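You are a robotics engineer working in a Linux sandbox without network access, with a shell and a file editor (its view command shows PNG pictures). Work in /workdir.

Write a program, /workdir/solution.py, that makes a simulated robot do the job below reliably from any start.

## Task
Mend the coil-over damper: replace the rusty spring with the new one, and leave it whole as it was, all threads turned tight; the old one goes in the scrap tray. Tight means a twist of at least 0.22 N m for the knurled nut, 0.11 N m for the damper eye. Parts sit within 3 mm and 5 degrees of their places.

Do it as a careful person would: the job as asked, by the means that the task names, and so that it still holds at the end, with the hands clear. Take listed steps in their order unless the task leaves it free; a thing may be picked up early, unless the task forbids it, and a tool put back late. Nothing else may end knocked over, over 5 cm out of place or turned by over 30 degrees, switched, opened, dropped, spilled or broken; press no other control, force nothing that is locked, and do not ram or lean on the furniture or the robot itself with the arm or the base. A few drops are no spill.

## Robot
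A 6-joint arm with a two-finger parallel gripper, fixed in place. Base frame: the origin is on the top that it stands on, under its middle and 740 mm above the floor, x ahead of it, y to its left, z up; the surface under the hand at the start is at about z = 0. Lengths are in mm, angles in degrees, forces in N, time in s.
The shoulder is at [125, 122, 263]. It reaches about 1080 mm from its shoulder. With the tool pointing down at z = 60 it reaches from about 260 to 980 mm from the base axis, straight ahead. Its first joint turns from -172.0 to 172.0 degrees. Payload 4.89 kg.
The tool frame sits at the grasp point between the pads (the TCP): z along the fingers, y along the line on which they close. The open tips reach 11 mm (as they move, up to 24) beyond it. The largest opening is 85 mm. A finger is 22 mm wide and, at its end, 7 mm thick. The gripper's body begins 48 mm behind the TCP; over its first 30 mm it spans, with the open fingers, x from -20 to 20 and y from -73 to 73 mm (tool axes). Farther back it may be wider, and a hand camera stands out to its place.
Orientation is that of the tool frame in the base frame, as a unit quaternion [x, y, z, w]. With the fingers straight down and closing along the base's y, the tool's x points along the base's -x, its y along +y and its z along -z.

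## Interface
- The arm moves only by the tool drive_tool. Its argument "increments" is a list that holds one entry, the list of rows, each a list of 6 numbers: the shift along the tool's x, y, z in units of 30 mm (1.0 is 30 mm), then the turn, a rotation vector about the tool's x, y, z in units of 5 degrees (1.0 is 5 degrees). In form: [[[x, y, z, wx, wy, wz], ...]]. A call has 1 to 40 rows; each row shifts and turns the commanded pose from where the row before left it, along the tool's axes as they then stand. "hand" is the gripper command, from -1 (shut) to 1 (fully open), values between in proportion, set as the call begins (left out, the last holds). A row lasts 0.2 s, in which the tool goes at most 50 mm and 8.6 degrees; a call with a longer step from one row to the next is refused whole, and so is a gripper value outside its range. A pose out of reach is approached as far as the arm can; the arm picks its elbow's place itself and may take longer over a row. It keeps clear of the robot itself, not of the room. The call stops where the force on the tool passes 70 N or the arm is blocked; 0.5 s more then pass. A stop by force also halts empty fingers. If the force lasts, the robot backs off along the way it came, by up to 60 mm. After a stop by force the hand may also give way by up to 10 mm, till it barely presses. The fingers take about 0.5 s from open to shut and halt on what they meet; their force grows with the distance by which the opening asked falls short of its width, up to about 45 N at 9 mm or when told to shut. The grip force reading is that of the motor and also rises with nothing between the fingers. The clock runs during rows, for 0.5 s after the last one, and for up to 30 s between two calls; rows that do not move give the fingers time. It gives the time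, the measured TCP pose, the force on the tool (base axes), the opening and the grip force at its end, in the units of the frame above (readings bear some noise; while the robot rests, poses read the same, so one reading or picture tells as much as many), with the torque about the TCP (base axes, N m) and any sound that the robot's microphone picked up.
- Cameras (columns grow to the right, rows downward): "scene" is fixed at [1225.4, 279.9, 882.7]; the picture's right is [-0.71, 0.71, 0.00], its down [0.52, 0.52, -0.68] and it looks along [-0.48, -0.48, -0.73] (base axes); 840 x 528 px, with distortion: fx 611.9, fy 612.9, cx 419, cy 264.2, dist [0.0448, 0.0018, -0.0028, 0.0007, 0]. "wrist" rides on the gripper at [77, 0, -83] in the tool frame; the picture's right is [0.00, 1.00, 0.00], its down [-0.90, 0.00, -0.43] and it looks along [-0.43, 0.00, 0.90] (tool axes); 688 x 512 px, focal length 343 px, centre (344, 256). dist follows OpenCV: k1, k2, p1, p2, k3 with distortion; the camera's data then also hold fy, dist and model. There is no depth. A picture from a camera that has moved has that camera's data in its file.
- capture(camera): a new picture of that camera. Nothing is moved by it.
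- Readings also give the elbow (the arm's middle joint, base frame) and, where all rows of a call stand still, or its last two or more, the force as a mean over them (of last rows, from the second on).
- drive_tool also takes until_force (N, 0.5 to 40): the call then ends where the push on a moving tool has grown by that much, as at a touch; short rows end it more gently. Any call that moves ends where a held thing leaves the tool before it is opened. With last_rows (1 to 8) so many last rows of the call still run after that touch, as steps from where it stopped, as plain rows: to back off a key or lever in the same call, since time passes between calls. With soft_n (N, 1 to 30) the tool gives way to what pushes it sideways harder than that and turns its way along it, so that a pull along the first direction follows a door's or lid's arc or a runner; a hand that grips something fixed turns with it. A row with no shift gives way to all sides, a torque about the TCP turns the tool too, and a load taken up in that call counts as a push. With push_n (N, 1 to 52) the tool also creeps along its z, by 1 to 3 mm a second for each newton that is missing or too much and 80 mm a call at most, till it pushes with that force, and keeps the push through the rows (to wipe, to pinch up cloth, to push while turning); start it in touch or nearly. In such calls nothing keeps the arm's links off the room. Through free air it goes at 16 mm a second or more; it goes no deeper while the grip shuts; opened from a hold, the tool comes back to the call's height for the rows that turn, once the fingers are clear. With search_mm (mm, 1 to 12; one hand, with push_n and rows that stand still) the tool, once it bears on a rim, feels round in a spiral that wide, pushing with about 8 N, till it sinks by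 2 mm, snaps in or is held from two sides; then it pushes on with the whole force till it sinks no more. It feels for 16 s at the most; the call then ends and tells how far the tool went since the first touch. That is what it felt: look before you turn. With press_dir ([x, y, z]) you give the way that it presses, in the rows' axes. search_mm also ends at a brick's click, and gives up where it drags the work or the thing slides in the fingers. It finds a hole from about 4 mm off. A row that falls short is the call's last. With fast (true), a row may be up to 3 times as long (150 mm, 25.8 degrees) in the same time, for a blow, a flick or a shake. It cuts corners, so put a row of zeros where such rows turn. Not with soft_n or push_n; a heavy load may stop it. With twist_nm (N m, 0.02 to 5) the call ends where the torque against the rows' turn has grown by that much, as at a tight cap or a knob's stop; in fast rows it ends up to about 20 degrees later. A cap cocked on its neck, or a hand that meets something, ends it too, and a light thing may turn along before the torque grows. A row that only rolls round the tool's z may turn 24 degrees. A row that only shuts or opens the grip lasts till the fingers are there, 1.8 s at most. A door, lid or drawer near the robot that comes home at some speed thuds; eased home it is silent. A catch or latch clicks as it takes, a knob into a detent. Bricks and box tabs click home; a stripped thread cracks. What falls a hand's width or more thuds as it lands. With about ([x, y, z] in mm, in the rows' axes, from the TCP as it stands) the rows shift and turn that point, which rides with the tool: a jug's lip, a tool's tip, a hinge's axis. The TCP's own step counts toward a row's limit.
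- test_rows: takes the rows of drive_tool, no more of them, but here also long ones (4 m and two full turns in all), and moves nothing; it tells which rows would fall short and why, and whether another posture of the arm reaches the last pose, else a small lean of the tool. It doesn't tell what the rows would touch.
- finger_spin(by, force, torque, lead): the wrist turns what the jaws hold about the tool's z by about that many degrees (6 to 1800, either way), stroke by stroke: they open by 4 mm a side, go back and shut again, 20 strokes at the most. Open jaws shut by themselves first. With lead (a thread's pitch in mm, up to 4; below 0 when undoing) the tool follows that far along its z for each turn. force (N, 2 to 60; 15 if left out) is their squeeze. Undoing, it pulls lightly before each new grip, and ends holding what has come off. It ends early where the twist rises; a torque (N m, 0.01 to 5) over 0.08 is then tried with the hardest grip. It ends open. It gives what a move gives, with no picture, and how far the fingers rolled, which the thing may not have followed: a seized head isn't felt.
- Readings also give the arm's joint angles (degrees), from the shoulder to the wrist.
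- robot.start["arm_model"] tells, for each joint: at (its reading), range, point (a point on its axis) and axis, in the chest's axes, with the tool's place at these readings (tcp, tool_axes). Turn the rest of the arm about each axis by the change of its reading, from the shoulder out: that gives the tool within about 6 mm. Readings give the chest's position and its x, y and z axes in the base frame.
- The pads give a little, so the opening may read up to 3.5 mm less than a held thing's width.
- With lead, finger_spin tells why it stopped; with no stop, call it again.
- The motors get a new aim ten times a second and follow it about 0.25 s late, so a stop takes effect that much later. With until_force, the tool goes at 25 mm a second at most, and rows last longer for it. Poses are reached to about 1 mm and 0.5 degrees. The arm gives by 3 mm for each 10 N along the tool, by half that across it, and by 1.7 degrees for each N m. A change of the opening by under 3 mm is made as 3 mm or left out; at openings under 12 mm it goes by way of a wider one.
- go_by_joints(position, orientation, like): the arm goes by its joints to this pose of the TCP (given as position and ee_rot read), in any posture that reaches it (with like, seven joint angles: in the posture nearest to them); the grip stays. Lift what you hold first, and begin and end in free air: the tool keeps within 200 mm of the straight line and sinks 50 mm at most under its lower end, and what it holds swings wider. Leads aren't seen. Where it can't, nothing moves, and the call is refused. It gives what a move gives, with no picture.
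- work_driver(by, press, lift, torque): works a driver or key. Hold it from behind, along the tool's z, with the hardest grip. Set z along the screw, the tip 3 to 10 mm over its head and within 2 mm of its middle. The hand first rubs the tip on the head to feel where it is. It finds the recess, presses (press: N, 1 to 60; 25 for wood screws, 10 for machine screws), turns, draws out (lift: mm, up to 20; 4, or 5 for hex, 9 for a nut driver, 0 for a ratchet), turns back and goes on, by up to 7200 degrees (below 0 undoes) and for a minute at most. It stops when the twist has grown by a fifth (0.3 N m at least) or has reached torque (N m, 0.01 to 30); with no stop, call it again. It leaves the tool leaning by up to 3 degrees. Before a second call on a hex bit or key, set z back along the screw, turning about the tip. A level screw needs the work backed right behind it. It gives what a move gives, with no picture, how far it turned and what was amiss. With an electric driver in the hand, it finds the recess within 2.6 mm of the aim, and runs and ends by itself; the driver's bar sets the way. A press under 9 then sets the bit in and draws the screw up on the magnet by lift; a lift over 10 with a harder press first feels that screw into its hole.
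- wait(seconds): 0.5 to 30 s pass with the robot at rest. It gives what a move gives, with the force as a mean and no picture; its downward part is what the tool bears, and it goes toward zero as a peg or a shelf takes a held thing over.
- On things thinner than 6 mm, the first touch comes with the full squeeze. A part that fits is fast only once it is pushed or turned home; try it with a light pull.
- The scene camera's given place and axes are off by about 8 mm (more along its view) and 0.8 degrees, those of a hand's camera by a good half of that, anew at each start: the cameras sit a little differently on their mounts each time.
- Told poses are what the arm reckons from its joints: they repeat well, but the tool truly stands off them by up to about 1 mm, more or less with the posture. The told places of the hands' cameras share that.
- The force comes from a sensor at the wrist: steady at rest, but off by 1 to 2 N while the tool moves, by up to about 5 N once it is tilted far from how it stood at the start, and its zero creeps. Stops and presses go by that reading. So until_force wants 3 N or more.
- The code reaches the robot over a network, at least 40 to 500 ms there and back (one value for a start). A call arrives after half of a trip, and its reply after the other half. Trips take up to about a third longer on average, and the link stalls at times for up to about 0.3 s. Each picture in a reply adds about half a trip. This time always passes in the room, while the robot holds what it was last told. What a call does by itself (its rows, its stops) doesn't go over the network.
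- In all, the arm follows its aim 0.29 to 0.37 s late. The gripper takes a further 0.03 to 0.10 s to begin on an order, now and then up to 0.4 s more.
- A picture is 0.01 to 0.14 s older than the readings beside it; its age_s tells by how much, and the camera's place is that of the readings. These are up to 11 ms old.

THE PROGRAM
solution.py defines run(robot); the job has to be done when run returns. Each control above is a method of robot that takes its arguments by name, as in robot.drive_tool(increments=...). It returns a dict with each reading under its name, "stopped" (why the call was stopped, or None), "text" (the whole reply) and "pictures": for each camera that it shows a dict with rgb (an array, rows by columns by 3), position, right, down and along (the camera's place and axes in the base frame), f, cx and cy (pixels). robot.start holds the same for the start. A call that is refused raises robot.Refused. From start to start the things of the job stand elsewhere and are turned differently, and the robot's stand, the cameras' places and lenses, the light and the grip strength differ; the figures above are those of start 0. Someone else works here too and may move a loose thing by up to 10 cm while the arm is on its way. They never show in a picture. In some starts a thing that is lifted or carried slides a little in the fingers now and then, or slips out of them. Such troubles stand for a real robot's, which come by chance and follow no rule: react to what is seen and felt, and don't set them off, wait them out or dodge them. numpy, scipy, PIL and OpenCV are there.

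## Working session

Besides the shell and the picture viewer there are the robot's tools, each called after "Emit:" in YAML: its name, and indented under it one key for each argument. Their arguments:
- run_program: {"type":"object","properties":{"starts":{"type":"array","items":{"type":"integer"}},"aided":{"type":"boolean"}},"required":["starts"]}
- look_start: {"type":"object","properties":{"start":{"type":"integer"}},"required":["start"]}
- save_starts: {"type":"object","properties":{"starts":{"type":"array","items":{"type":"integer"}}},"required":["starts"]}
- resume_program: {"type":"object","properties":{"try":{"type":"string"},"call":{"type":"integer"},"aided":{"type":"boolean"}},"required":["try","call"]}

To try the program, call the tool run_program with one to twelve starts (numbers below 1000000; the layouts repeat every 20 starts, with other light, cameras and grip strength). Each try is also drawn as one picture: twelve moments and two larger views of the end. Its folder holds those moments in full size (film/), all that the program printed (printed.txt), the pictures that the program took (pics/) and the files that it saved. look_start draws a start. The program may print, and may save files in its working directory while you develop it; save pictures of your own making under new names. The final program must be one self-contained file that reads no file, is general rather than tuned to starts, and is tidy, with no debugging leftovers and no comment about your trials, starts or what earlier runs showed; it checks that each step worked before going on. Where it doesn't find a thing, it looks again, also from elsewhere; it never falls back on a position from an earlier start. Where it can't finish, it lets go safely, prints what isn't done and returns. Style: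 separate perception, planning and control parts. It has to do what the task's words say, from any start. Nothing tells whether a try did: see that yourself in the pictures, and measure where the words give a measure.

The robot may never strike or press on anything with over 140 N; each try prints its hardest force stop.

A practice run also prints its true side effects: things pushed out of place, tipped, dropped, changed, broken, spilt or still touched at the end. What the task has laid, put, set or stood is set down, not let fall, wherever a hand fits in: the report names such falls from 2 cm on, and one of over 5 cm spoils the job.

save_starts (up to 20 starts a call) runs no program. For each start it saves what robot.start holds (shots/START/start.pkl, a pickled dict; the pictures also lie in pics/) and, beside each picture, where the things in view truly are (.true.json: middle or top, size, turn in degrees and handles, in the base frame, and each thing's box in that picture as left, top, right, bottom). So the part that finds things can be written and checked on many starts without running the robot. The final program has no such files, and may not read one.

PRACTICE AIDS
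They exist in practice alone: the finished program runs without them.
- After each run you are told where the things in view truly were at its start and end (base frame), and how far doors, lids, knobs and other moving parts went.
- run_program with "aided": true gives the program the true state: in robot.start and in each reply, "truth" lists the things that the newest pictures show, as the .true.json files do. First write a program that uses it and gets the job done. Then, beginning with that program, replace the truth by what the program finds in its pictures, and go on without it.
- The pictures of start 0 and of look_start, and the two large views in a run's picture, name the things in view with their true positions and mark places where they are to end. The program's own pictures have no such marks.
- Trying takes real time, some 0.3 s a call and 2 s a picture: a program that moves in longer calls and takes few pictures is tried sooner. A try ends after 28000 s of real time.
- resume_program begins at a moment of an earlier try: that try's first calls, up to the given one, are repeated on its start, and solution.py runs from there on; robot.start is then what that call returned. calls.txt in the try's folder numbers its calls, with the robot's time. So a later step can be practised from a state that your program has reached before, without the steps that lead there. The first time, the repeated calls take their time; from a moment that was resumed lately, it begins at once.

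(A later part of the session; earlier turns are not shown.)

```bash
cd /workdir && ls -la . dev runs && sed -n 1,420p dev/main.py
```

```text
.:
total 92
drwxr-xr-x  7 agent agent  4096 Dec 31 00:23 .
drwxr-xr-x 22 root  root   4096 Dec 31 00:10 ..
drwxr-xr-x  2 agent agent  4096 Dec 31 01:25 dev
drwxr-xr-x  2 agent agent  4096 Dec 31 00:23 pics
drwxr-xr-x 15 agent agent  4096 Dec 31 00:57 runs
drwxr-xr-x 22 agent agent  4096 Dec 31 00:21 shots
-rw-r--r--  1 agent agent 65069 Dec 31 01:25 solution.py
drwxr-xr-x  3 agent agent  4096 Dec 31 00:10 start0

dev:
total 192
drwxr-xr-x 2 agent agent  4096 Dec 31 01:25 .
drwxr-xr-x 7 agent agent  4096 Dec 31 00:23 ..
-rw-r--r-- 1 agent agent 11187 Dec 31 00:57 aided1.py
-rwxr-xr-x 1 agent agent    85 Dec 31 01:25 build.sh
-rw-r--r-- 1 agent agent   752 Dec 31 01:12 col.py
-rw-r--r-- 1 agent agent  1273 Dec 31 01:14 col2.py
-rw-r--r-- 1 agent agent   881 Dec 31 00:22 e1.py
-rw-r--r-- 1 agent agent   686 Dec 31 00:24 e2.py
-rw-r--r-- 1 agent agent   983 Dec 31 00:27 e3.py
-rw-r--r-- 1 agent agent   464 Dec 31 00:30 e4.py
-rw-r--r-- 1 agent agent  1279 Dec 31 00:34 e5.py
-rw-r--r-- 1 agent agent  1061 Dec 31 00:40 e6.py
-rw-r--r-- 1 agent agent  4516 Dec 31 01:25 hooks.py
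-rw-r--r-- 1 agent agent  4711 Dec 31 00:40 lib0.py
-rw-r--r-- 1 agent agent 60553 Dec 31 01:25 main.py
-rw-r--r-- 1 agent agent   452 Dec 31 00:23 mont.py
-rw-r--r-- 1 agent agent  2877 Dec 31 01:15 p1_geom.py
-rw-r--r-- 1 agent agent 10555 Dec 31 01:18 p2_vision.py
-rw-r--r-- 1 agent agent   834 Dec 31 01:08 pm.py
-rw-r--r-- 1 agent agent  1227 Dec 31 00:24 rect.py
-rw-r--r-- 1 agent agent  2865 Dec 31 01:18 t1.py
-rw-r--r-- 1 agent agent  1760 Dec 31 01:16 t2.py
-rw-r--r-- 1 agent agent  1766 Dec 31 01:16 t3.py
-rw-r--r-- 1 agent agent  1496 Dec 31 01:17 t4.py
-rw-r--r-- 1 agent agent  1530 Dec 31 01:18 t5.py
-rw-r--r-- 1 agent agent  2248 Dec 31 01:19 t6.py
-rw-r--r-- 1 agent agent  2185 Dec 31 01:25 t7.py
-rw-r--r-- 1 agent agent   435 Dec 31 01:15 t_geom.py

runs:
total 60
drwxr-xr-x 15 agent agent 4096 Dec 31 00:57 .
drwxr-xr-x  7 agent agent 4096 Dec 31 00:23 ..
drwxr-xr-x  4 agent agent 4096 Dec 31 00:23 002_start0
drwxr-xr-x  4 agent agent 4096 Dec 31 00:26 003_start0
drwxr-xr-x  4 agent agent 4096 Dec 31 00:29 004_start0
drwxr-xr-x  4 agent agent 4096 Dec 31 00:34 005_start0
drwxr-xr-x  4 agent agent 4096 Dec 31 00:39 006_start0
drwxr-xr-x  4 agent agent 4096 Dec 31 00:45 007_start0
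drwxr-xr-x  4 agent agent 4096 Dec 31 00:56 008_start0
drwxr-xr-x  4 agent agent 4096 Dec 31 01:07 009_start1
drwxr-xr-x  4 agent agent 4096 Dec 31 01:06 009_start15
drwxr-xr-x  4 agent agent 4096 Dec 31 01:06 009_start2
drwxr-xr-x  4 agent agent 4096 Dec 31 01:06 009_start4
drwxr-xr-x  4 agent agent 4096 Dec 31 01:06 009_start8
drwxr-xr-x  4 agent agent 4096 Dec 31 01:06 009_start9
"""Mend a coil-over damper: swap its rusty spring for the new one and put the old one in the scrap tray.

The eye, the nut and the retainer come off and are parked on the bench; the springs are swapped; the
three parts go back on and the threads are turned tight. Things are found by fitting their outlines to
the pictures. Poses are 4 x 4 matrices in the base frame; lengths are in mm, angles in degrees.
"""
import itertools
import math
from dataclasses import dataclass
from functools import cached_property, lru_cache

import cv2
import numpy as np
from numpy.linalg import inv, norm
from scipy.spatial import ConvexHull
from scipy.spatial.transform import Rotation


class Setback(Exception):
    """A step did not go as it should."""


# ======================================================================================================
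# Geometry
# ======================================================================================================

def frame(point=(0, 0, 0), turn=(0, 0, 0)):
    """The pose with this origin, turned by this rotation vector."""
    pose = np.eye(4)
    pose[:3, :3] = cv2.Rodrigues(np.radians(np.array(turn, float)))[0]
    pose[:3, 3] = point
    return pose


def spin(angle):
    return frame(turn=(0, 0, angle))


def pitch(angle):
    return frame(turn=(0, angle, 0))


def rise(height):
    return frame((0, 0, height))


def nudge(pose, pivot, shift, turn):
    """The pose shifted, and turned about a point."""
    return frame(np.add(pivot, shift), turn) @ frame(np.negative(pivot)) @ pose


def turn_of(pose):
    return Rotation.from_matrix(pose[:3, :3]).as_rotvec(degrees=True)


def apply(pose, points):
    return np.asarray(points) @ pose[:3, :3].T + pose[:3, 3]


def heading(vector):
    return math.degrees(math.atan2(vector[1], vector[0]))


def tilt(pose):
    return math.degrees(math.acos(np.clip(pose[2, 2], -1, 1)))


def wrap(angle, period=360):
    return (angle + period / 2) % period - period / 2


def circle(count):
    angles = np.arange(count) * 2 * np.pi / count
    return np.stack([np.cos(angles), np.sin(angles)], 1)


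def box(x, y, z):
    return np.array(list(itertools.product(x, y, z)), float)


def drum(radius, low, high, bevel=0.0, sides=40):
    rings = {(radius, low + bevel), (radius, high - bevel), (radius - bevel, low), (radius - bevel, high)}
    return np.array([[*(r * way), z] for r, z in sorted(rings) for way in circle(sides)])


def posture(point, yaw, lean=(0, 0)):
    """A tool pose: fingers down, turned by yaw, then swung toward the level direction lean by its length."""
    return frame(point, (lean[1], -lean[0], 0)) @ spin(yaw) @ pitch(180)


def angles(tool):
    """Yaw and lean of a tool pose; the yaw is counted on from the middle of the wrist's range."""
    lean = tool[:2, 2] / max(norm(tool[:2, 2]), 1e-9) * (180 - tilt(tool))
    level = frame(turn=(-lean[1], lean[0], 0)) @ tool
    middle = easy_yaw(apply(tool, (0, 0, -240)))
    return middle + wrap(heading(level[:, 1]) - 90 - middle), lean


def easy_yaw(point):
    """The yaw at which the last joint is about in the middle of its range, with the wrist over this point."""
    return heading(point) - 11


def glide(start, end, step=25):
    """Tool poses from start (left out) to end, each within one row of the one before."""
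    (yaw, lean), (end_yaw, end_lean) = angles(start), angles(end)
    shift, turn, swing = end[:3, 3] - start[:3, 3], end_yaw - yaw, end_lean - lean
    count = max(1, math.ceil(norm(shift) / step), math.ceil((abs(turn) + norm(swing)) / 8))
    return [posture(start[:3, 3] + part * shift, yaw + part * turn, lean + part * swing)
            for part in np.arange(1, count + 1) / count]


class Solid:
    """A body made of convex pieces, each given by its corners."""

    def __init__(self, *pieces, colour=None):
        self.colour = colour
        self.pieces = pieces
        self.corners = np.vstack(pieces)
        self.middle = (self.corners.min(0) + self.corners.max(0)) / 2
        self.radius = norm(self.corners - self.middle, axis=1).max()
        self.planes = [np.unique(ConvexHull(piece).equations.round(4), axis=0) for piece in pieces]

    @cached_property
    def skin(self):
        """Points spread over the surface."""
        mix = np.array([(a, b, 16 - a - b) for a in range(17) for b in range(17 - a)]) / 16
        points = np.vstack([self.corners] + [(mix @ piece[ConvexHull(piece).simplices]).reshape(-1, 3)
                                             for piece in self.pieces])
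        return points[np.unique(np.round(points / 9), axis=0, return_index=True)[1]]

    def heights(self, pose):
        z = apply(pose, self.corners)[:, 2]
        return z.min(), z.max()

    def distance(self, pose, points):
        """How far at least points lie outside the body; negative inside."""
        local = apply(inv(pose), points)
        gaps = norm(local - self.middle, axis=1) - self.radius
        near = gaps < 100
        gaps[near] = np.min([(local[near] @ p[:, :3].T + p[:, 3]).max(1) for p in self.planes], 0)
        return gaps

    def hides(self, pose, eye, points):
        """Which of the lines from the eye to the points pass through the body."""
        eye, points = apply(inv(pose), eye), apply(inv(pose), points)
        hidden = np.zeros(len(points), bool)
        for planes in self.planes:
            speed = (points - eye) @ planes[:, :3].T + 1e-9
            when = -(planes[:, :3] @ eye + planes[:, 3]) / speed
            hidden |= np.where(speed < 0, when, 0).max(1) < np.where(speed > 0, when, 1).min(1).clip(max=1)
        return hidden


# ======================================================================================================
# Shapes and sizes of the things and of the hand. A thing's frame has its origin at its foot, z up.
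# ======================================================================================================

@dataclass(frozen=True)
class Thread:
    pitch: float
    turns: float
    torque: float       # to tighten with, N m


@dataclass(frozen=True, eq=False)
class Part:
    name: str
    solid: Solid
    seat: float         # height of its foot on the damper
    widths: tuple       # across its y and its x
    stations: tuple     # heights at which it can be gripped; the first is the usual one
    bite: float         # how far the fingertips reach past a station
    reversible: bool = False
    thread: Thread = None

    @property
    def round(self):
        return self.widths[0] == self.widths[1]

    def grasp(self, turn=0, swing=0, station=None):
        """A tool pose in the part's frame, and the width between the pads."""
        width = self.widths[round(turn / 90) % 2]
        return (rise(station or self.stations[0]) @ spin(turn) @ pitch(180 + swing)
                @ rise(self.bite - tip_reach(width))), width

    def resting(self, turn):
        pose = turn @ frame(-self.solid.middle)
        return rise(-self.solid.heights(pose)[0]) @ pose

    @cached_property
    def rests(self):
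        """The ways it can lie on the bench: upright, on its side and upside down."""
        upright = [spin(yaw) for yaw in range(0, 1 if self.round else 180, 15)]
        lying = [self.resting(spin(yaw) @ pitch(90) @ spin(90)) for yaw in range(0, 360, 15)]
        return [upright, lying] + [[self.resting(pitch(180))]] * (self.round and not self.reversible)


EYE = Part('damper eye', Solid(drum(9, 0, 16, 0.8), apply(frame((0, 0, 28.2), (90, 0, 0)), drum(14.4, -5.9, 5.9, 1)),
                               colour='brass'), 173, (16, 29), (28,), 10, thread=Thread(1.25, 4, 0.19))
NUT = Part('knurled nut', Solid(drum(16.5, 0, 10), colour='red'), 162, (33, 33), (5, 11), 3.2, True,
           Thread(1.5, 6, 0.38))
RETAINER = Part('spring retainer', Solid(drum(27, 6, 16, 0.7), drum(17, 0, 6), colour='blue'), 146, (53, 53),
                (11, 17), 5)
OLD_SPRING = Part('rusty spring', Solid(drum(24.8, 0, 90, 0.7), colour='rust'), 61, (50, 50), (75, 50), 11, True)
NEW_SPRING = Part('new spring', Solid(drum(24.8, 0, 90, 0.7), colour='yellow'), 61, (50, 50), (75, 50), 11, True)

ROD_TOP = 182
DAMPER = Solid(box((-50, 50), (-40, 40), (0, 12)), drum(18, 0, 50, sides=12), drum(31, 50, 61, sides=12),
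               drum(16, 61, 143, sides=12), drum(6, 143, ROD_TOP, sides=12))
TRAY_FLOOR = 4
TRAY_OUTLINE = Solid(np.vstack([drum(10, 2, 39, sides=16) + corner for corner in box((-75, 75), (-60, 60), [0])]),
                     colour='red')
TRAY = Solid(*(box((79 * way, 85 * way), (-70, 70), (0, 40)) for way in (1, -1)),
             *(box((-85, 85), (64 * way, 70 * way), (0, 40)) for way in (1, -1)))
LEAFLET_FACE = apply(frame(turn=(28, 0, 0)), box((-212, 212), (-1, 0), (0, 303)))
LEAFLET = Solid(np.vstack([LEAFLET_FACE, box((-212, 212), [-215], [0])]))


def tip_reach(gap):
    """How far the fingertips, which swing on links, reach past the TCP at this opening."""
    return 57 * math.sqrt(1 - (0.63 - (85 - gap) / 114) ** 2) - 33


@lru_cache(None)
def fingers(gap):
    tip, side = tip_reach(gap), gap / 2
    pad = np.vstack([box((-11, 11), (side, side + 8), (tip - 38, tip)), box((-8, 8), [side + 14], (tip - 45, tip - 18))])
    link = np.vstack([box((-14, 14), (side + 4, side + 32), (tip - 52, tip - 39)),
                      box((-20, 20), (10, side / 2 + 52), [-62])])
    return Solid(*(piece * (1, way, 1) for piece in (pad, link) for way in (1, -1)))


HAND = Solid(box((-20, 20), (-73, 73), (-78, -48)), drum(42, -170, -78, sides=16),
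             np.vstack([box((58, 100), (-23, 23), (-112, -73)), box([30], (-15, 15), (-135, -105))]))
LINK_RADIUS = 48


# ======================================================================================================
# Perception
# ======================================================================================================

# Hue, least and greatest saturation of each colour, once a picture is balanced on the bench top.
COLOURS = {'red': (-3, 0.35, 9), 'rust': (-42, 0.25, 1.1), 'yellow': (-82, 0.4, 9), 'brass': (-68, -0.06, 0.62),
           'blue': (135, 0.42, 9), 'bench': (135, 0.1, 0.42), 'white': (135, -0.25, 0.1)}
BENCH_TINT = (-0.15, 0.15)


def ramp(value, width):
    return np.clip(0.5 + value / width, 0, 1)


def sample(image, pixels):
    """Image values at places given as rows x columns x 2."""
    pixels = np.clip(pixels, -1e4, 1e4).astype(np.float32)
    return cv2.remap(image, pixels, None, cv2.INTER_LINEAR, borderMode=cv2.BORDER_REPLICATE)


class View:
    """A picture with its camera. Screens are (solid, pose) of bodies right in front of the camera."""

    def __init__(self, picture, screens=(), mount=np.eye(4)):
        self.told = np.eye(4)
        self.told[:3] = np.transpose([picture[key] for key in ('right', 'down', 'along', 'position')])
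        self.pose = self.told @ mount
        self.screens = list(screens)
        self.focal = np.array([picture['f'], picture.get('fy', picture['f'])])
        self.centre = np.array([picture['cx'], picture['cy']])
        self.lens = picture.get('dist', np.zeros(5))
        self.rgb = cv2.GaussianBlur(picture['rgb'].astype(np.float32), (0, 0), 0.7)
        light = np.log(self.rgb + 8)
        self.tint = light[..., [0, 2]] - light[..., 1:2]
        bench = (np.abs(self.tint[..., 1] - self.tint[..., 0] - 0.38) < 0.23) & (self.rgb[..., 1] > 55)
        if bench.mean() > 0.02:
            self.tint += BENCH_TINT - np.median(self.tint[bench], 0)
        self.brightness = light[..., 1] - np.median(light[..., 1][bench] if bench.any() else light)
        self.shares = {}
        self.open = np.pad(np.ones(np.array(bench.shape) - 4, np.float32), 2)
        for solid, pose in self.screens:
            for piece in solid.pieces:
                cv2.fillConvexPoly(self.open, cv2.convexHull(self.project(apply(pose, piece)).astype(np.int32)), 0)

    def share(self, colour):
        """How well each pixel has this colour, from 0 to 1."""
        if colour == 'not bench':
            return 1 - self.share('bench')
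        if colour not in self.shares:
            hue, least, most = COLOURS[colour]
            along, across = np.moveaxis(self.tint @ spin(hue)[:2, :2].astype(np.float32), -1, 0)
            share = (ramp(along - least, 0.1 + 0.3 * abs(least)) * ramp(most - along, 0.1)
                     * ramp(0.12 + 0.2 * np.abs(along) - np.abs(across), 0.1))
            if colour in ('white', 'bench', 'brass'):
                share *= ramp(self.brightness + (0.1 if colour == 'white' else 0.9), 0.3)
            self.shares[colour] = share.astype(np.float32)
        return self.shares[colour]

    def project(self, points, camera=None):
        local = apply(inv(self.pose if camera is None else camera), points)
        flat = local[..., :2] / np.maximum(local[..., 2:], 1)
        k1, k2, p1, p2, _ = self.lens
        if k1:
            x, y = flat[..., 0], flat[..., 1]
            r2 = np.minimum(x * x + y * y, 2)
            flat = flat * (1 + k1 * r2 + k2 * r2 * r2)[..., None] + np.stack(
                [2 * p1 * x * y + p2 * (r2 + 2 * x * x), 2 * p2 * x * y + p1 * (r2 + 2 * y * y)], -1)
        return flat * self.focal + self.centre

    def shows(self, points, screens=()):
        """Which points lie in the picture with nothing known in front of them."""
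        seen = (np.abs(self.project(points) - self.centre) < self.centre - 4).all(-1)
        for solid, pose in [*self.screens, *screens]:
            seen[seen] = ~solid.hides(pose, self.pose[:3, 3], points[seen])
        return seen


def contrast(view, solid, poses, screens):
    """For many poses at once: how much more of its colour lies just inside a body's outline than just
    outside it, summed over the part of the outline that is in view, and how large that part is."""
    ways = circle(24).astype(np.float32)
    corners = solid.corners[::1 + 2 * (len(solid.corners) // 72)]
    middles = poses[:, :3, :3] @ solid.middle + poses[:, :3, 3]
    centres = view.project(middles).astype(np.float32)
    pixels = view.project(corners @ poses[:, :3, :3].swapaxes(1, 2) + poses[:, None, :3, 3]).astype(np.float32)
    support = ((pixels - centres[:, None]) @ ways.T).max(1)
    radii = (support[:, None] / (ways @ ways.T).clip(1e-3)).min(2)
    rings = [centres[:, None] + (size * radii + extra)[..., None] * ways
             for size, extra in ((0.75, 0), (0.9, 0), (1.08, 1), (1.25, 2))]
    deep, inside, outside, far = (sample(view.share(solid.colour), ring) for ring in rings)
    seen = sample(view.open, rings[1]) * sample(view.open, rings[2])
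    for screen, pose in screens:
        seen[screen.hides(pose, view.pose[:3, 3], middles)] = 0
    return ((deep + inside - outside - far) / 2 * seen).mean(1), seen.mean(1)


def hunt(views, group, poses, screens=(), least=0.25):
    """Of many poses for a group of (solid, pose in the group), the one that suits the pictures best, or None."""
    solid, offset = group[0]
    middles = poses[:, :3, :3] @ apply(offset, solid.middle) + poses[:, :3, 3]
    likely = np.zeros(len(poses), bool)
    for view in views:
        size = int(1.5 * solid.radius * view.focal[0] / np.median(norm(middles - view.pose[:3, 3], axis=1))) + 1
        blurred = cv2.blur(view.share(solid.colour), (size, size)) * view.open
        u, v = view.project(middles).clip(0, np.array(blurred.shape[::-1]) - 1).astype(int).T
        likely |= blurred[v, u] > 0.12
    poses, best = poses[likely], None
    for batch in (poses[first:first + 4000] for first in range(0, len(poses), 4000)):
        total, seen = np.sum([contrast(view, solid, batch @ offset, screens)
                              for view in views for solid, offset in group], 0) / len(group)
        scores = total / (seen + 0.25 * len(views))
        if scores.max() > least:
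            best, least = batch[scores.argmax()], scores.max()
    return best


def scatter(centre, radius, step, rests):
    """Each of these resting poses at every point of a round grid on the bench."""
    line = np.arange(-radius, radius + 1, step)
    points = np.stack(np.meshgrid(line, line, [0]), -1).reshape(-1, 3)
    points = points[norm(points, axis=1) <= radius] + (*centre[:2], 0)
    poses = np.repeat(np.array(rests)[None], len(points), 0)
    poses[..., :3, 3] += points[:, None]
    return poses.reshape(-1, 4, 4)


def outline(view, solid, pose, screens):
    """Visible points of a body's outline: in its own frame, in the picture, and their outward normals."""
    points, normals, eye = [], [], view.pose[:3, 3]
    for piece in solid.pieces:
        pixels = view.project(apply(pose, piece))
        ring = cv2.convexHull(pixels.astype(np.float32), returnPoints=False)[:, 0]
        lengths = norm(pixels[np.roll(ring, -1)] - pixels[ring], axis=1)
        ends = np.cumsum(lengths)
        steps = np.linspace(0, ends[-1], int(np.clip(ends[-1] / 3, 16, 160)), endpoint=False)
        side = np.searchsorted(ends, steps, 'right')
        first, second = ring[side], np.roll(ring, -1)[side]
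        back = ((ends[side] - steps) / lengths[side])[:, None]
        found = piece[first] * back + piece[second] * (1 - back)
        normal = (pixels[second] - pixels[first])[:, ::-1] * (1, -1) / lengths[side, None]
        rays = apply(pose, found) + 0.8 * normal @ view.pose[:3, :2].T - eye
        keep = view.shows(eye + 0.985 * rays, screens) & ~solid.hides(pose, eye, eye + 2 * rays)
        points.append(found[keep])
        normals.append(normal[keep])
    points = np.vstack(points)
    return points, view.project(apply(pose, points)), np.vstack(normals)


def find_edges(view, colour, pixels, normals, reach):
    """Where the colour ends along each normal, within reach (pixels), and how clear that edge is (0 to 1)."""
    offsets = np.arange(-reach - 3, reach + 3.1, 0.5)
    lines = pixels[:, None] + offsets[:, None] * normals[:, None]
    total, rgb = np.cumsum(sample(view.share(colour), lines), 1), sample(view.rgb, lines)
    drop = ((total[:, 4:-8] - total[:, :-12]) - (total[:, 11:-1] - total[:, 7:-5])).clip(0) / 4
    step = norm(rgb[:, 7:-5] - rgb[:, 5:-7], axis=-1)
    best = (drop * np.sqrt(step)).argmax(1)
    weights = (step * (np.abs(np.arange(step.shape[1]) - best[:, None]) <= 2)) ** 3 + 1e-9
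    shifts = weights @ offsets[6:-6] / weights.sum(1)
    return pixels + shifts[:, None] * normals, drop[np.arange(len(best)), best]


def refine(views, model, spread, screens=(), reaches=(10, 6, 3, 2)):
    """Fit outlines to pictures. model(x) gives a list of (solid, pose) and the camera's mount (None keeps it);
    x starts at 0 and is expected within spread. Returns x and the share of outline that lies on clear edges."""
    spread = np.array(spread, float)
    x = np.zeros(len(spread))

    def misses(x):
        bodies, mount = model(x)
        return np.concatenate([
            ((view.project(apply(bodies[index][1], points), None if mount is None else view.told @ mount) - edges)
             * normals).sum(1) for view, index, points, normals, edges, _ in matches])

    for reach in reaches:
        bodies, mount = model(x)
        matches = []
        for view, (index, (solid, pose)) in itertools.product(views, enumerate(bodies)):
            if mount is not None:
                view.pose = view.told @ mount
            points, pixels, normals = outline(view, solid, pose, [*screens, *bodies[:index], *bodies[index + 1:]])
            if len(points) > 5:
                matches.append((view, index, points, normals, *find_edges(view, solid.colour, pixels, normals, reach)))
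```

```bash
cd /workdir && sed -n 420,860p dev/main.py
```

```text
                matches.append((view, index, points, normals, *find_edges(view, solid.colour, pixels, normals, reach)))
        if not matches:
            return x, 0.0
        clear = np.concatenate([match[-1] for match in matches])
        for _ in range(3):
            miss = misses(x)
            slopes = np.array([(misses(x + 1e-3 * step) - miss) / 1e-3 for step in np.diag(spread)])
            weighted = slopes * 0.25 * clear ** 2 / (1 + (miss / (0.25 * reach)) ** 2)
            x = x - spread * np.linalg.solve(weighted @ slopes.T + np.eye(len(x)), weighted @ miss + x / spread)
    return x, float(np.mean((np.abs(misses(x)) < 1.5) & (clear > 0.25)))


def settle(views, solid, guess, screens=(), spread=(5, 5, 0, 0, 0, 10), reaches=(14, 10, 6, 3, 2)):
    """A body's fitted pose and how well it fits; spread is the freedom in shift and turn along the base's axes."""
    def moved(x):
        return nudge(guess, apply(guess, solid.middle), x[:3], x[3:])

    x, quality = refine(views, lambda x: ([(solid, moved(x))], None), np.add(spread, 1e-3), screens, reaches)
    return moved(x), quality


def find_damper(views):
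    """Roughly where the assembled damper stands, or None."""
    group = [(part.solid, rise(part.seat)) for part in (RETAINER, NUT, OLD_SPRING)]
    return hunt(views, group, scatter((0, 0), 1050, 5, [np.eye(4)]), least=0.18)


def calibrate(views, damper):
    """From views all round the damper: its pose (x along the eye), the hand camera's true mount, and the fit."""
    def fit(yaw, reaches):
        def model(x):
            pose = frame(damper[:3, 3] + (x[0], x[1], 0), (0, 0, yaw + x[2]))
            return [(part.solid, pose @ rise(part.seat)) for part in (RETAINER, EYE)], frame(x[3:6], x[6:])

        x, quality = refine(views, model, (5, 5, 20, 4, 4, 6, 0.5, 0.5, 0.5), reaches=reaches)
        bodies, mount = model(x)
        return bodies[0][1] @ rise(-RETAINER.seat), mount, quality

    best = max((fit(yaw, (30, 20, 12, 8, 5, 3, 2, 2)) for yaw in range(0, 180, 30)), key=lambda result: result[2])
    for view in views:
        view.pose = view.told @ best[1]
    return best


def find_leaflet(views, near, screens):
    white, sheet = (Solid(LEAFLET_FACE, colour=colour) for colour in ('white', 'not bench'))
    guess = hunt(views, [(white, np.eye(4)), (sheet, np.eye(4))],
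                 scatter(near, 520, 20, [spin(yaw) for yaw in range(0, 360, 8)]))
    if guess is not None:
        pose, quality = settle(views, sheet, guess, screens, (20, 20, 0, 0, 0, 5), (25, 25, 16, 10, 6, 3))
        if quality > 0.3:
            return pose


def find_tray(views, near, radius, screens):
    guess = hunt(views, [(TRAY_OUTLINE, np.eye(4))], scatter(near, radius, 12, [spin(yaw) for yaw in range(0, 180, 15)]))
    if guess is not None:
        pose, quality = settle(views, TRAY_OUTLINE, guess, screens, (10, 10, 0, 0, 0, 8), (25, 16, 10, 6, 3))
        if quality > 0.3:
            return pose


def find_part(views, part, choices, screens):
    """The best fit to a part among several sets of poses: (pose, quality), or (None, 0)."""
    guesses = [hunt(views, [(part.solid, np.eye(4))], poses, screens) for poses in choices if len(poses)]
    fits = [settle(views, part.solid, guess, screens) for guess in guesses if guess is not None]
    return max(fits, key=lambda fit: fit[1], default=(None, 0))


def measure_hold(view, part, tool, hold):
    """The pose of a held part in the tool frame; it can only have slid and swung between the pads."""
    def slid(x):
        return nudge(hold, (0, 0, 12), x[:3], (0, x[3], 0))

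    x, quality = refine([view], lambda x: ([(part.solid, tool @ slid(x))], None), (4, 0.3, 4, 3),
                        reaches=(24, 14, 8, 5, 3, 2))
    return slid(x) if quality > 0.3 else hold


def bare_bench(views, centre, screens):
    """Points of a grid on the bench, and how far the bare top reaches round each."""
    line = np.arange(-450, 451, 10)
    points = box(line, line, [0]) + (*centre[:2], 0)
    seen = np.array([view.shows(points, screens) for view in views])
    shares = np.array([sample(view.share('bench'), view.project(points)[None])[0] for view in views])
    bare = ((shares * seen).sum(0) > 0.5 * seen.sum(0)).reshape(len(line), -1).astype(np.uint8)
    bare = cv2.morphologyEx(bare, cv2.MORPH_CLOSE, np.ones((2, 2), np.uint8))
    return points, 10 * cv2.distanceTransform(np.pad(bare, 1), cv2.DIST_L2, 5)[1:-1, 1:-1].ravel()


# ======================================================================================================
# Planning
# ======================================================================================================

class World:
    """What is known of the bench. Things are kept as name or Part: (solid, pose)."""

    def __init__(self):
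        self.things = {}
        self.bench = None

    def put(self, part, pose):
        self.things[part] = part.solid, pose

    def pose(self, key):
        return self.things[key][1] if key in self.things else None

    def bodies(self, *left_out):
        return [body for key, body in self.things.items() if key not in left_out]

    def on_rod(self, pose):
        return norm(pose[:2, 3] - self.pose('damper')[:2, 3]) < 10 and pose[2, 3] > 40 and tilt(pose) < 25

    def damper_keys(self):
        return ['damper'] + [key for key, (_, pose) in self.things.items() if self.on_rod(pose)]

    def in_tray(self, part, pose):
        middle = apply(inv(self.pose('tray')) @ pose, part.solid.middle)
        return (np.abs(middle[:2]) < (65, 50)).all() and part.solid.heights(pose)[0] < 15

    def free_spots(self, part, count, reach):
        """Places for a part on the bare bench: near the damper, with this much room to the other things."""
        points, bare = self.bench
        room = np.min([solid.distance(pose, points + (0, 0, 10)) for solid, pose in self.bodies(part)], 0)
        cost = (norm(points - self.pose('damper')[:3, 3], axis=1) + 0.5 * np.abs(norm(points, axis=1) - 650)
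                + 5 * (reach - np.minimum(room, bare + 25)).clip(0) + 1e6 * (np.minimum(room, bare) < 50))
        spots = []
        while len(spots) < count and cost.min() < 1e6:
            spots.append(points[cost.argmin()])
            cost[norm(points - spots[-1], axis=1) < 70] = 1e6
        return spots


class Kinematics:
    """The arm's joints, to tell whether a tool pose is in reach and where the links then are."""

    def __init__(self, start):
        model = start['arm_model']
        chest = np.eye(4)
        chest[:3] = np.transpose([*start['chest axes'], start['chest position']])
        used = [index for index, axis in enumerate(model['axis']) if any(axis)]
        self.points = apply(chest, np.array(model['point'])[used])
        self.axes = np.array(model['axis'])[used] @ chest[:3, :3].T
        self.limits = np.array(model['range'])[used] - np.array(model['at'])[used, None] + (6, -6)
        self.limits[2, 0] += 8
        self.tool = chest @ np.vstack([np.transpose([*model['tool_axes'], model['tcp']]), (0, 0, 0, 1)])

    def forward(self, joints):
        pose, points, axes = np.eye(4), [], []
        for point, axis, angle in zip(self.points, self.axes, joints):
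            points.append(apply(pose, point))
            axes.append(pose[:3, :3] @ axis)
            pose = pose @ nudge(np.eye(4), point, 0, axis * angle)
        return pose @ self.tool, np.array(points), np.array(axes)

    def links(self, tool):
        """Points along the forearm and wrist with the tool at this pose, or None if it is out of reach."""
        swing = wrap(heading(apply(tool, (0, 0, -240))) - heading(self.tool[:, 3]))
        joints = np.array([swing, 0, 0, 0, 0, swing + angles(self.tool)[0] - angles(tool)[0]])
        for _ in range(15):
            pose, points, axes = self.forward(joints)
            error = np.r_[tool[:3, 3] - pose[:3, 3], np.radians(turn_of(tool @ inv(pose))) * 200]
            if norm(error) < 1:
                if (joints < self.limits[:, 0]).any() or (joints > self.limits[:, 1]).any():
                    return None
                chain = np.vstack([points[2:5], apply(tool, (0, 0, -240)), points[5]])
                return np.vstack([np.linspace(a, b, 8) for a, b in zip(chain, chain[1:])])
            slopes = np.hstack([np.cross(axes, pose[:3, 3] - points), axes * 200]).T
            step = np.degrees(np.linalg.lstsq(slopes, error, rcond=None)[0])
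            joints = joints + step / max(1, np.abs(step).max() / 25)
        return None


@dataclass
class Plan:
    tool: np.ndarray    # where the tool grips
    gap: float          # its opening on the way there
    width: float        # its opening on the part
    hold: np.ndarray    # the part's pose in the tool frame
    goal: np.ndarray    # where the part is to go


class Planner:
    """Chooses grasps and ways that keep the hand, its load and the arm clear of the known things."""

    def __init__(self, world, kinematics):
        self.world, self.kinematics = world, kinematics
        self.balked = []

    def clearance(self, tool, gap, load=None, left_out=()):
        """Least distance to the known things, and least height over the bench; both negative out of reach."""
        links = self.kinematics.links(tool)
        if links is None:
            return -1, -1
        points = np.vstack([HAND.skin, fingers(round(gap)).skin] + ([apply(load[1], load[0].solid.skin)] if load else []))
        points = np.vstack([apply(tool, points), links])
        thickness = np.r_[np.zeros(len(points) - len(links)), np.full(len(links), LINK_RADIUS + 0.0)]
        gaps = [(solid.distance(pose, points) - thickness).min() for solid, pose in self.world.bodies(*left_out)]
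        return min(gaps, default=999), (points[:, 2] - 1.2 * thickness).min()

    def route(self, start, goal, gap, load):
        """Tool poses that lead up, across and down to the goal, no higher than need be, or None."""
        def clear(tool):
            room, height = self.clearance(tool, gap, load)
            return room > 10 and height > 22

        def stops(end):
            poses = (rise(lift) @ end for lift in np.arange(0, max(1, 440 - end[2, 3]), 25))
            return [pose for pose in poses if clear(pose)]

        pairs = itertools.product(stops(start), stops(goal))
        for up, over in sorted(pairs, key=lambda pair: pair[0][2, 3] + pair[1][2, 3]):
            across = glide(up, over, 20)
            if all(clear(across[index]) for index in np.argsort(np.arange(len(across)) * 0.618 % 1)):
                return glide(start, up) + glide(up, over) + glide(over, goal)
        return None

    def vantages(self, point):
        """Tool poses from which the hand camera has a clear sight of a point, nearest first."""
        for height, short, turn in itertools.product((110, 170, 240, 320), (0, 90), (0, 70, -70, 140, -140)):
            tool = posture((*point[:2], point[2] + height), easy_yaw(point) + turn) @ frame((short, 0, 0))
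            camera = apply(tool, (77, 0, -83))
            aside = point + 0.1 * (camera - point) + box((-12, 12), (-12, 12), [0])
            if (short < 0.5 * height and min(self.clearance(tool, 85)) > 15
                    and not any(solid.hides(pose, camera, aside).any() for solid, pose in self.world.bodies())):
                yield tool

    def strain(self, part, pose, tool, gap):
        """How awkward it is to have the tool at a part in this pose; infinite where it can't be."""
        left_out = [part] + (self.world.damper_keys() if self.world.on_rod(pose) else [])
        room, height = self.clearance(tool, gap, left_out=left_out)
        above = min(self.clearance(rise(lift) @ tool, gap, left_out=left_out)[0] for lift in (25, 55))
        if min(room, above) < 3 or height < 1.2:
            return math.inf
        return 2 * max(0, 22 - room) + 40 * sum(norm(other[:3, 3] - tool[:3, 3]) < 15
                                                and abs(other[:3, 1] @ tool[:3, 1]) > 0.9 for other in self.balked)

    def grasps(self, part, pose, swings):
        """Ways to grip a part with the closing line about level: (tool, width, the part's pose, cost)."""
        ends = [pose] + [pose @ nudge(np.eye(4), part.solid.middle, 0, (180, 0, 0))] * part.reversible
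        floor = part.solid.heights(pose)[0]
        for end, turn, swing, station in itertools.product(ends, range(0, 360, 15 if part.round else 90),
                                                           swings, part.stations):
            grasp, width = part.grasp(turn, swing, station)
            tool = end @ grasp
            usual = station == part.stations[0]
            if tilt(tool) > 119 and abs(tool[2, 1]) < 0.25 and (usual or abs(swing) > 25):
                tool = rise(max(0, floor + 1.8 - fingers(width).heights(tool)[0])) @ tool
                yield tool, width, end, 15 * (not usual)

    def transfer(self, part, goals, swings, current, straight=False):
        """The easiest Plan that takes a part from where it is to one of the goals, or None.

        Straight plans, for threads, keep the tool on the part's axis and across its y."""
        def effort(tools):
            ahead = np.array([[*tool[:2, 3]] for tool in tools]) - 240 * tools[:, :2, 2]
            yaws = np.degrees(np.arctan2(-tools[:, 0, 1], tools[:, 1, 1]) - np.arctan2(ahead[:, 1], ahead[:, 0]))
            leans = np.degrees(np.arccos(np.clip(-tools[:, 2, 2], -1, 1)))
            askew = np.abs(tools[:, 2, 1]) > 0.3
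            return 0.08 * np.abs(wrap(yaws + 11)) + leans + leans ** 2 / 200 + 1e3 * ((leans > 61) | askew)

        options, goals = [], np.array(goals)
        for tool, width, pose, cost in self.grasps(part, self.world.pose(part), swings):
            if straight and width != part.widths[0]:
                continue
            gap = min(85, width + 26)
            strain = self.strain(part, pose, tool, gap)
            if strain == math.inf:
                gap = width + 11
                strain = self.strain(part, pose, tool, gap) + 20
            if strain < math.inf:
                hold = inv(tool) @ pose
                cost += strain + effort(tool[None])[0] + 0.04 * norm(turn_of(tool @ inv(current)))
                costs = cost + effort(goals @ inv(hold)) + 10 * np.arange(len(goals)) / len(goals)
                options += [(total, Plan(tool, gap, width, hold, goal)) for total, goal in zip(costs, goals) if total < 1e3]
        best, least = None, math.inf
        for cost, plan in sorted(options, key=lambda option: option[0])[:600]:
            if cost >= least:
                break
            cost += self.strain(part, plan.goal, plan.goal @ inv(plan.hold), min(85, plan.width + 16))
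            if cost < least:
                best, least = plan, cost
        return best


# ======================================================================================================
# Control
# ======================================================================================================

class Arm:
    """Drives the robot by poses. It keeps track of the commanded pose, since the rows are steps from that."""

    STILL = [0.0] * 6
    WRIST_RANGE = 162

    def __init__(self, robot):
        self.robot, self.state = robot, robot.start
        self.aim, self.readings = self.pose, 1
        self.width = None   # opening on what is held

    @property
    def pose(self):
        return frame(self.state['position'], Rotation.from_quat(self.state['ee_rot']).as_rotvec(degrees=True))

    @property
    def gap(self):
        return float(np.clip(self.state['finger_gap'], 0, 85))

    @property
    def lift_force(self):
        return self.state.get('mean force', self.state['wrist_force'])[2]

    @property
    def twist(self):
        return self.state['ft_torque'][2]

    def yaw_limits(self):
        middle = angles(self.pose)[0] + self.state['joint angles'][-1]
        return middle - self.WRIST_RANGE, middle + self.WRIST_RANGE

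    def send(self, rows, **options):
        """Run rows; False if they were cut short."""
        for first in range(0, len(rows), 40):
            batch = np.round(rows[first:first + 40], 5)
            self.state = self.robot.drive_tool(increments=[batch.tolist()], **options)
            done = not self.state['stopped'] and 'out of reach' not in self.state['text']
            if done and 'push_n' not in options:
                for row in batch:
                    self.aim = self.aim @ frame(row[:3] * 30, row[3:] * 5)
            else:
                self.aim, self.readings = self.pose, 1
            if self.width and self.gap < self.width - 6:
                self.width = None
                raise Setback('the part slipped out of the fingers')
            if not done:
                return False
        return True

    def follow(self, poses, still=0, **options):
        steps = [inv(before) @ after for before, after in zip([self.aim, *poses], poses)]
        rows = [[*(step[:3, 3] / 30), *(turn_of(step) / 5)] for step in steps]
        return self.send(rows + [self.STILL] * still, **options)

    def fly(self, poses, **options):
        """Follow poses through free air, where the measured pose also tells about the commanded one."""
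        if not self.follow(poses, still=1, **options):
            raise Setback('the arm was stopped on its way')
        self.readings += 1
        gain, error = max(0.15, 1 / self.readings), inv(self.aim) @ self.pose
        self.aim = self.aim @ frame(gain * error[:3, 3], gain * turn_of(error))

    def feel(self, goal, step=3, force=4):
        """Go slowly toward a pose; True if something was touched on the way."""
        return not self.follow(glide(self.aim, goal, step), still=1, until_force=force)

    def lift(self, height, step=10, still=0):
        return self.follow(glide(self.aim, rise(height) @ self.aim, step), still)

    def roll(self, angle, step=23, still=0, **options):
        """Turn about the tool's own axis, anticlockwise as seen from above."""
        count = max(1, math.ceil(abs(angle) / step))
        return self.send([[0, 0, 0, 0, 0, -angle / count / 5]] * count + [self.STILL] * still, **options)

    def search(self, radius, force):
        self.send([self.STILL] * 5, push_n=force, search_mm=radius,
                  press_dir=(-self.aim[2, :3]).round(3).tolist())

    def open(self, gap):
        self.width = None
        self.send([self.STILL] * 3, hand=min(1.0, gap / 42.5 - 1))

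    def grip(self, width):
        self.send([self.STILL] * 4, hand=-1.0)
        if abs(self.gap - width) > 4:
            raise Setback('the fingers did not close on the part')
        self.width = self.gap

    def wait(self, seconds):
        self.state = self.robot.wait(seconds=seconds)


class Mechanic:
    """The job itself: looks, has the planner choose, moves the arm and checks what came of it."""

    def __init__(self, robot):
        self.robot, self.arm, self.world = robot, Arm(robot), World()
        self.planner = Planner(self.world, Kinematics(robot.start))
        self.mount = np.eye(4)
        self.load = None        # (part, its pose in the tool frame)
        self.last_seen = {}     # where parts were that have to be looked for

    # ---- moving and looking

    def travel(self, goal):
        path = self.planner.route(self.arm.aim, goal, self.arm.gap, self.load)
        if path is None:
            raise Setback('there is no clear way')
        self.arm.fly(path)

    def look(self, hide_load=False):
        tool = self.arm.pose
        screens = [(fingers(round(self.arm.gap)), tool)]
        if hide_load:
            screens.append((self.load[0].solid, tool @ self.load[1]))
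        return View(self.robot.capture(camera='wrist')['pictures']['wrist'], screens, self.mount)

    def look_from(self, tool):
        self.travel(tool)
        return self.look()

    def spot_damper(self):
        """A first idea of the damper's place, from the fixed camera or else by looking round."""
        guess = find_damper([View(self.robot.capture(camera='scene')['pictures']['scene'])])
        here = self.arm.aim[:3, 3].clip((-np.inf, -np.inf, 430))
        for turn in (0, -50, 50, -100, 100):
            if guess is None:
                guess = find_damper([self.look_from(posture(here, easy_yaw(here) + turn))])
        if guess is None:
            raise Setback('the damper is not to be seen')
        return guess[:3, 3]

    def survey(self):
        """Find the things on the bench and calibrate the hand camera on the damper."""
        world = self.world
        world.things.clear()
        self.mount = np.eye(4)
        guess = self.spot_damper()
        facing, views = frame(guess, (0, 0, heading(guess))), []
        damper = leaflet = tray = None
        for offset in ((-170, 0), (-40, 100), (-70, -70), (-260, 120), (-260, -100)):
            views.append(self.look_from(posture(apply(facing, (*offset, 430)), heading(guess))))
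            damper = find_damper(views) if len(views) > 1 else None
            if damper is not None:
                screens = [(part.solid, damper @ rise(part.seat)) for part in (EYE, RETAINER, OLD_SPRING)]
                leaflet = find_leaflet(views, damper[:3, 3], screens)
                tray = find_tray(views, damper[:3, 3], 600, screens)
                if leaflet is not None and tray is not None:
                    break
        if damper is None or tray is None:
            raise Setback('the damper and the scrap tray are not both to be seen')
        if leaflet is not None:
```

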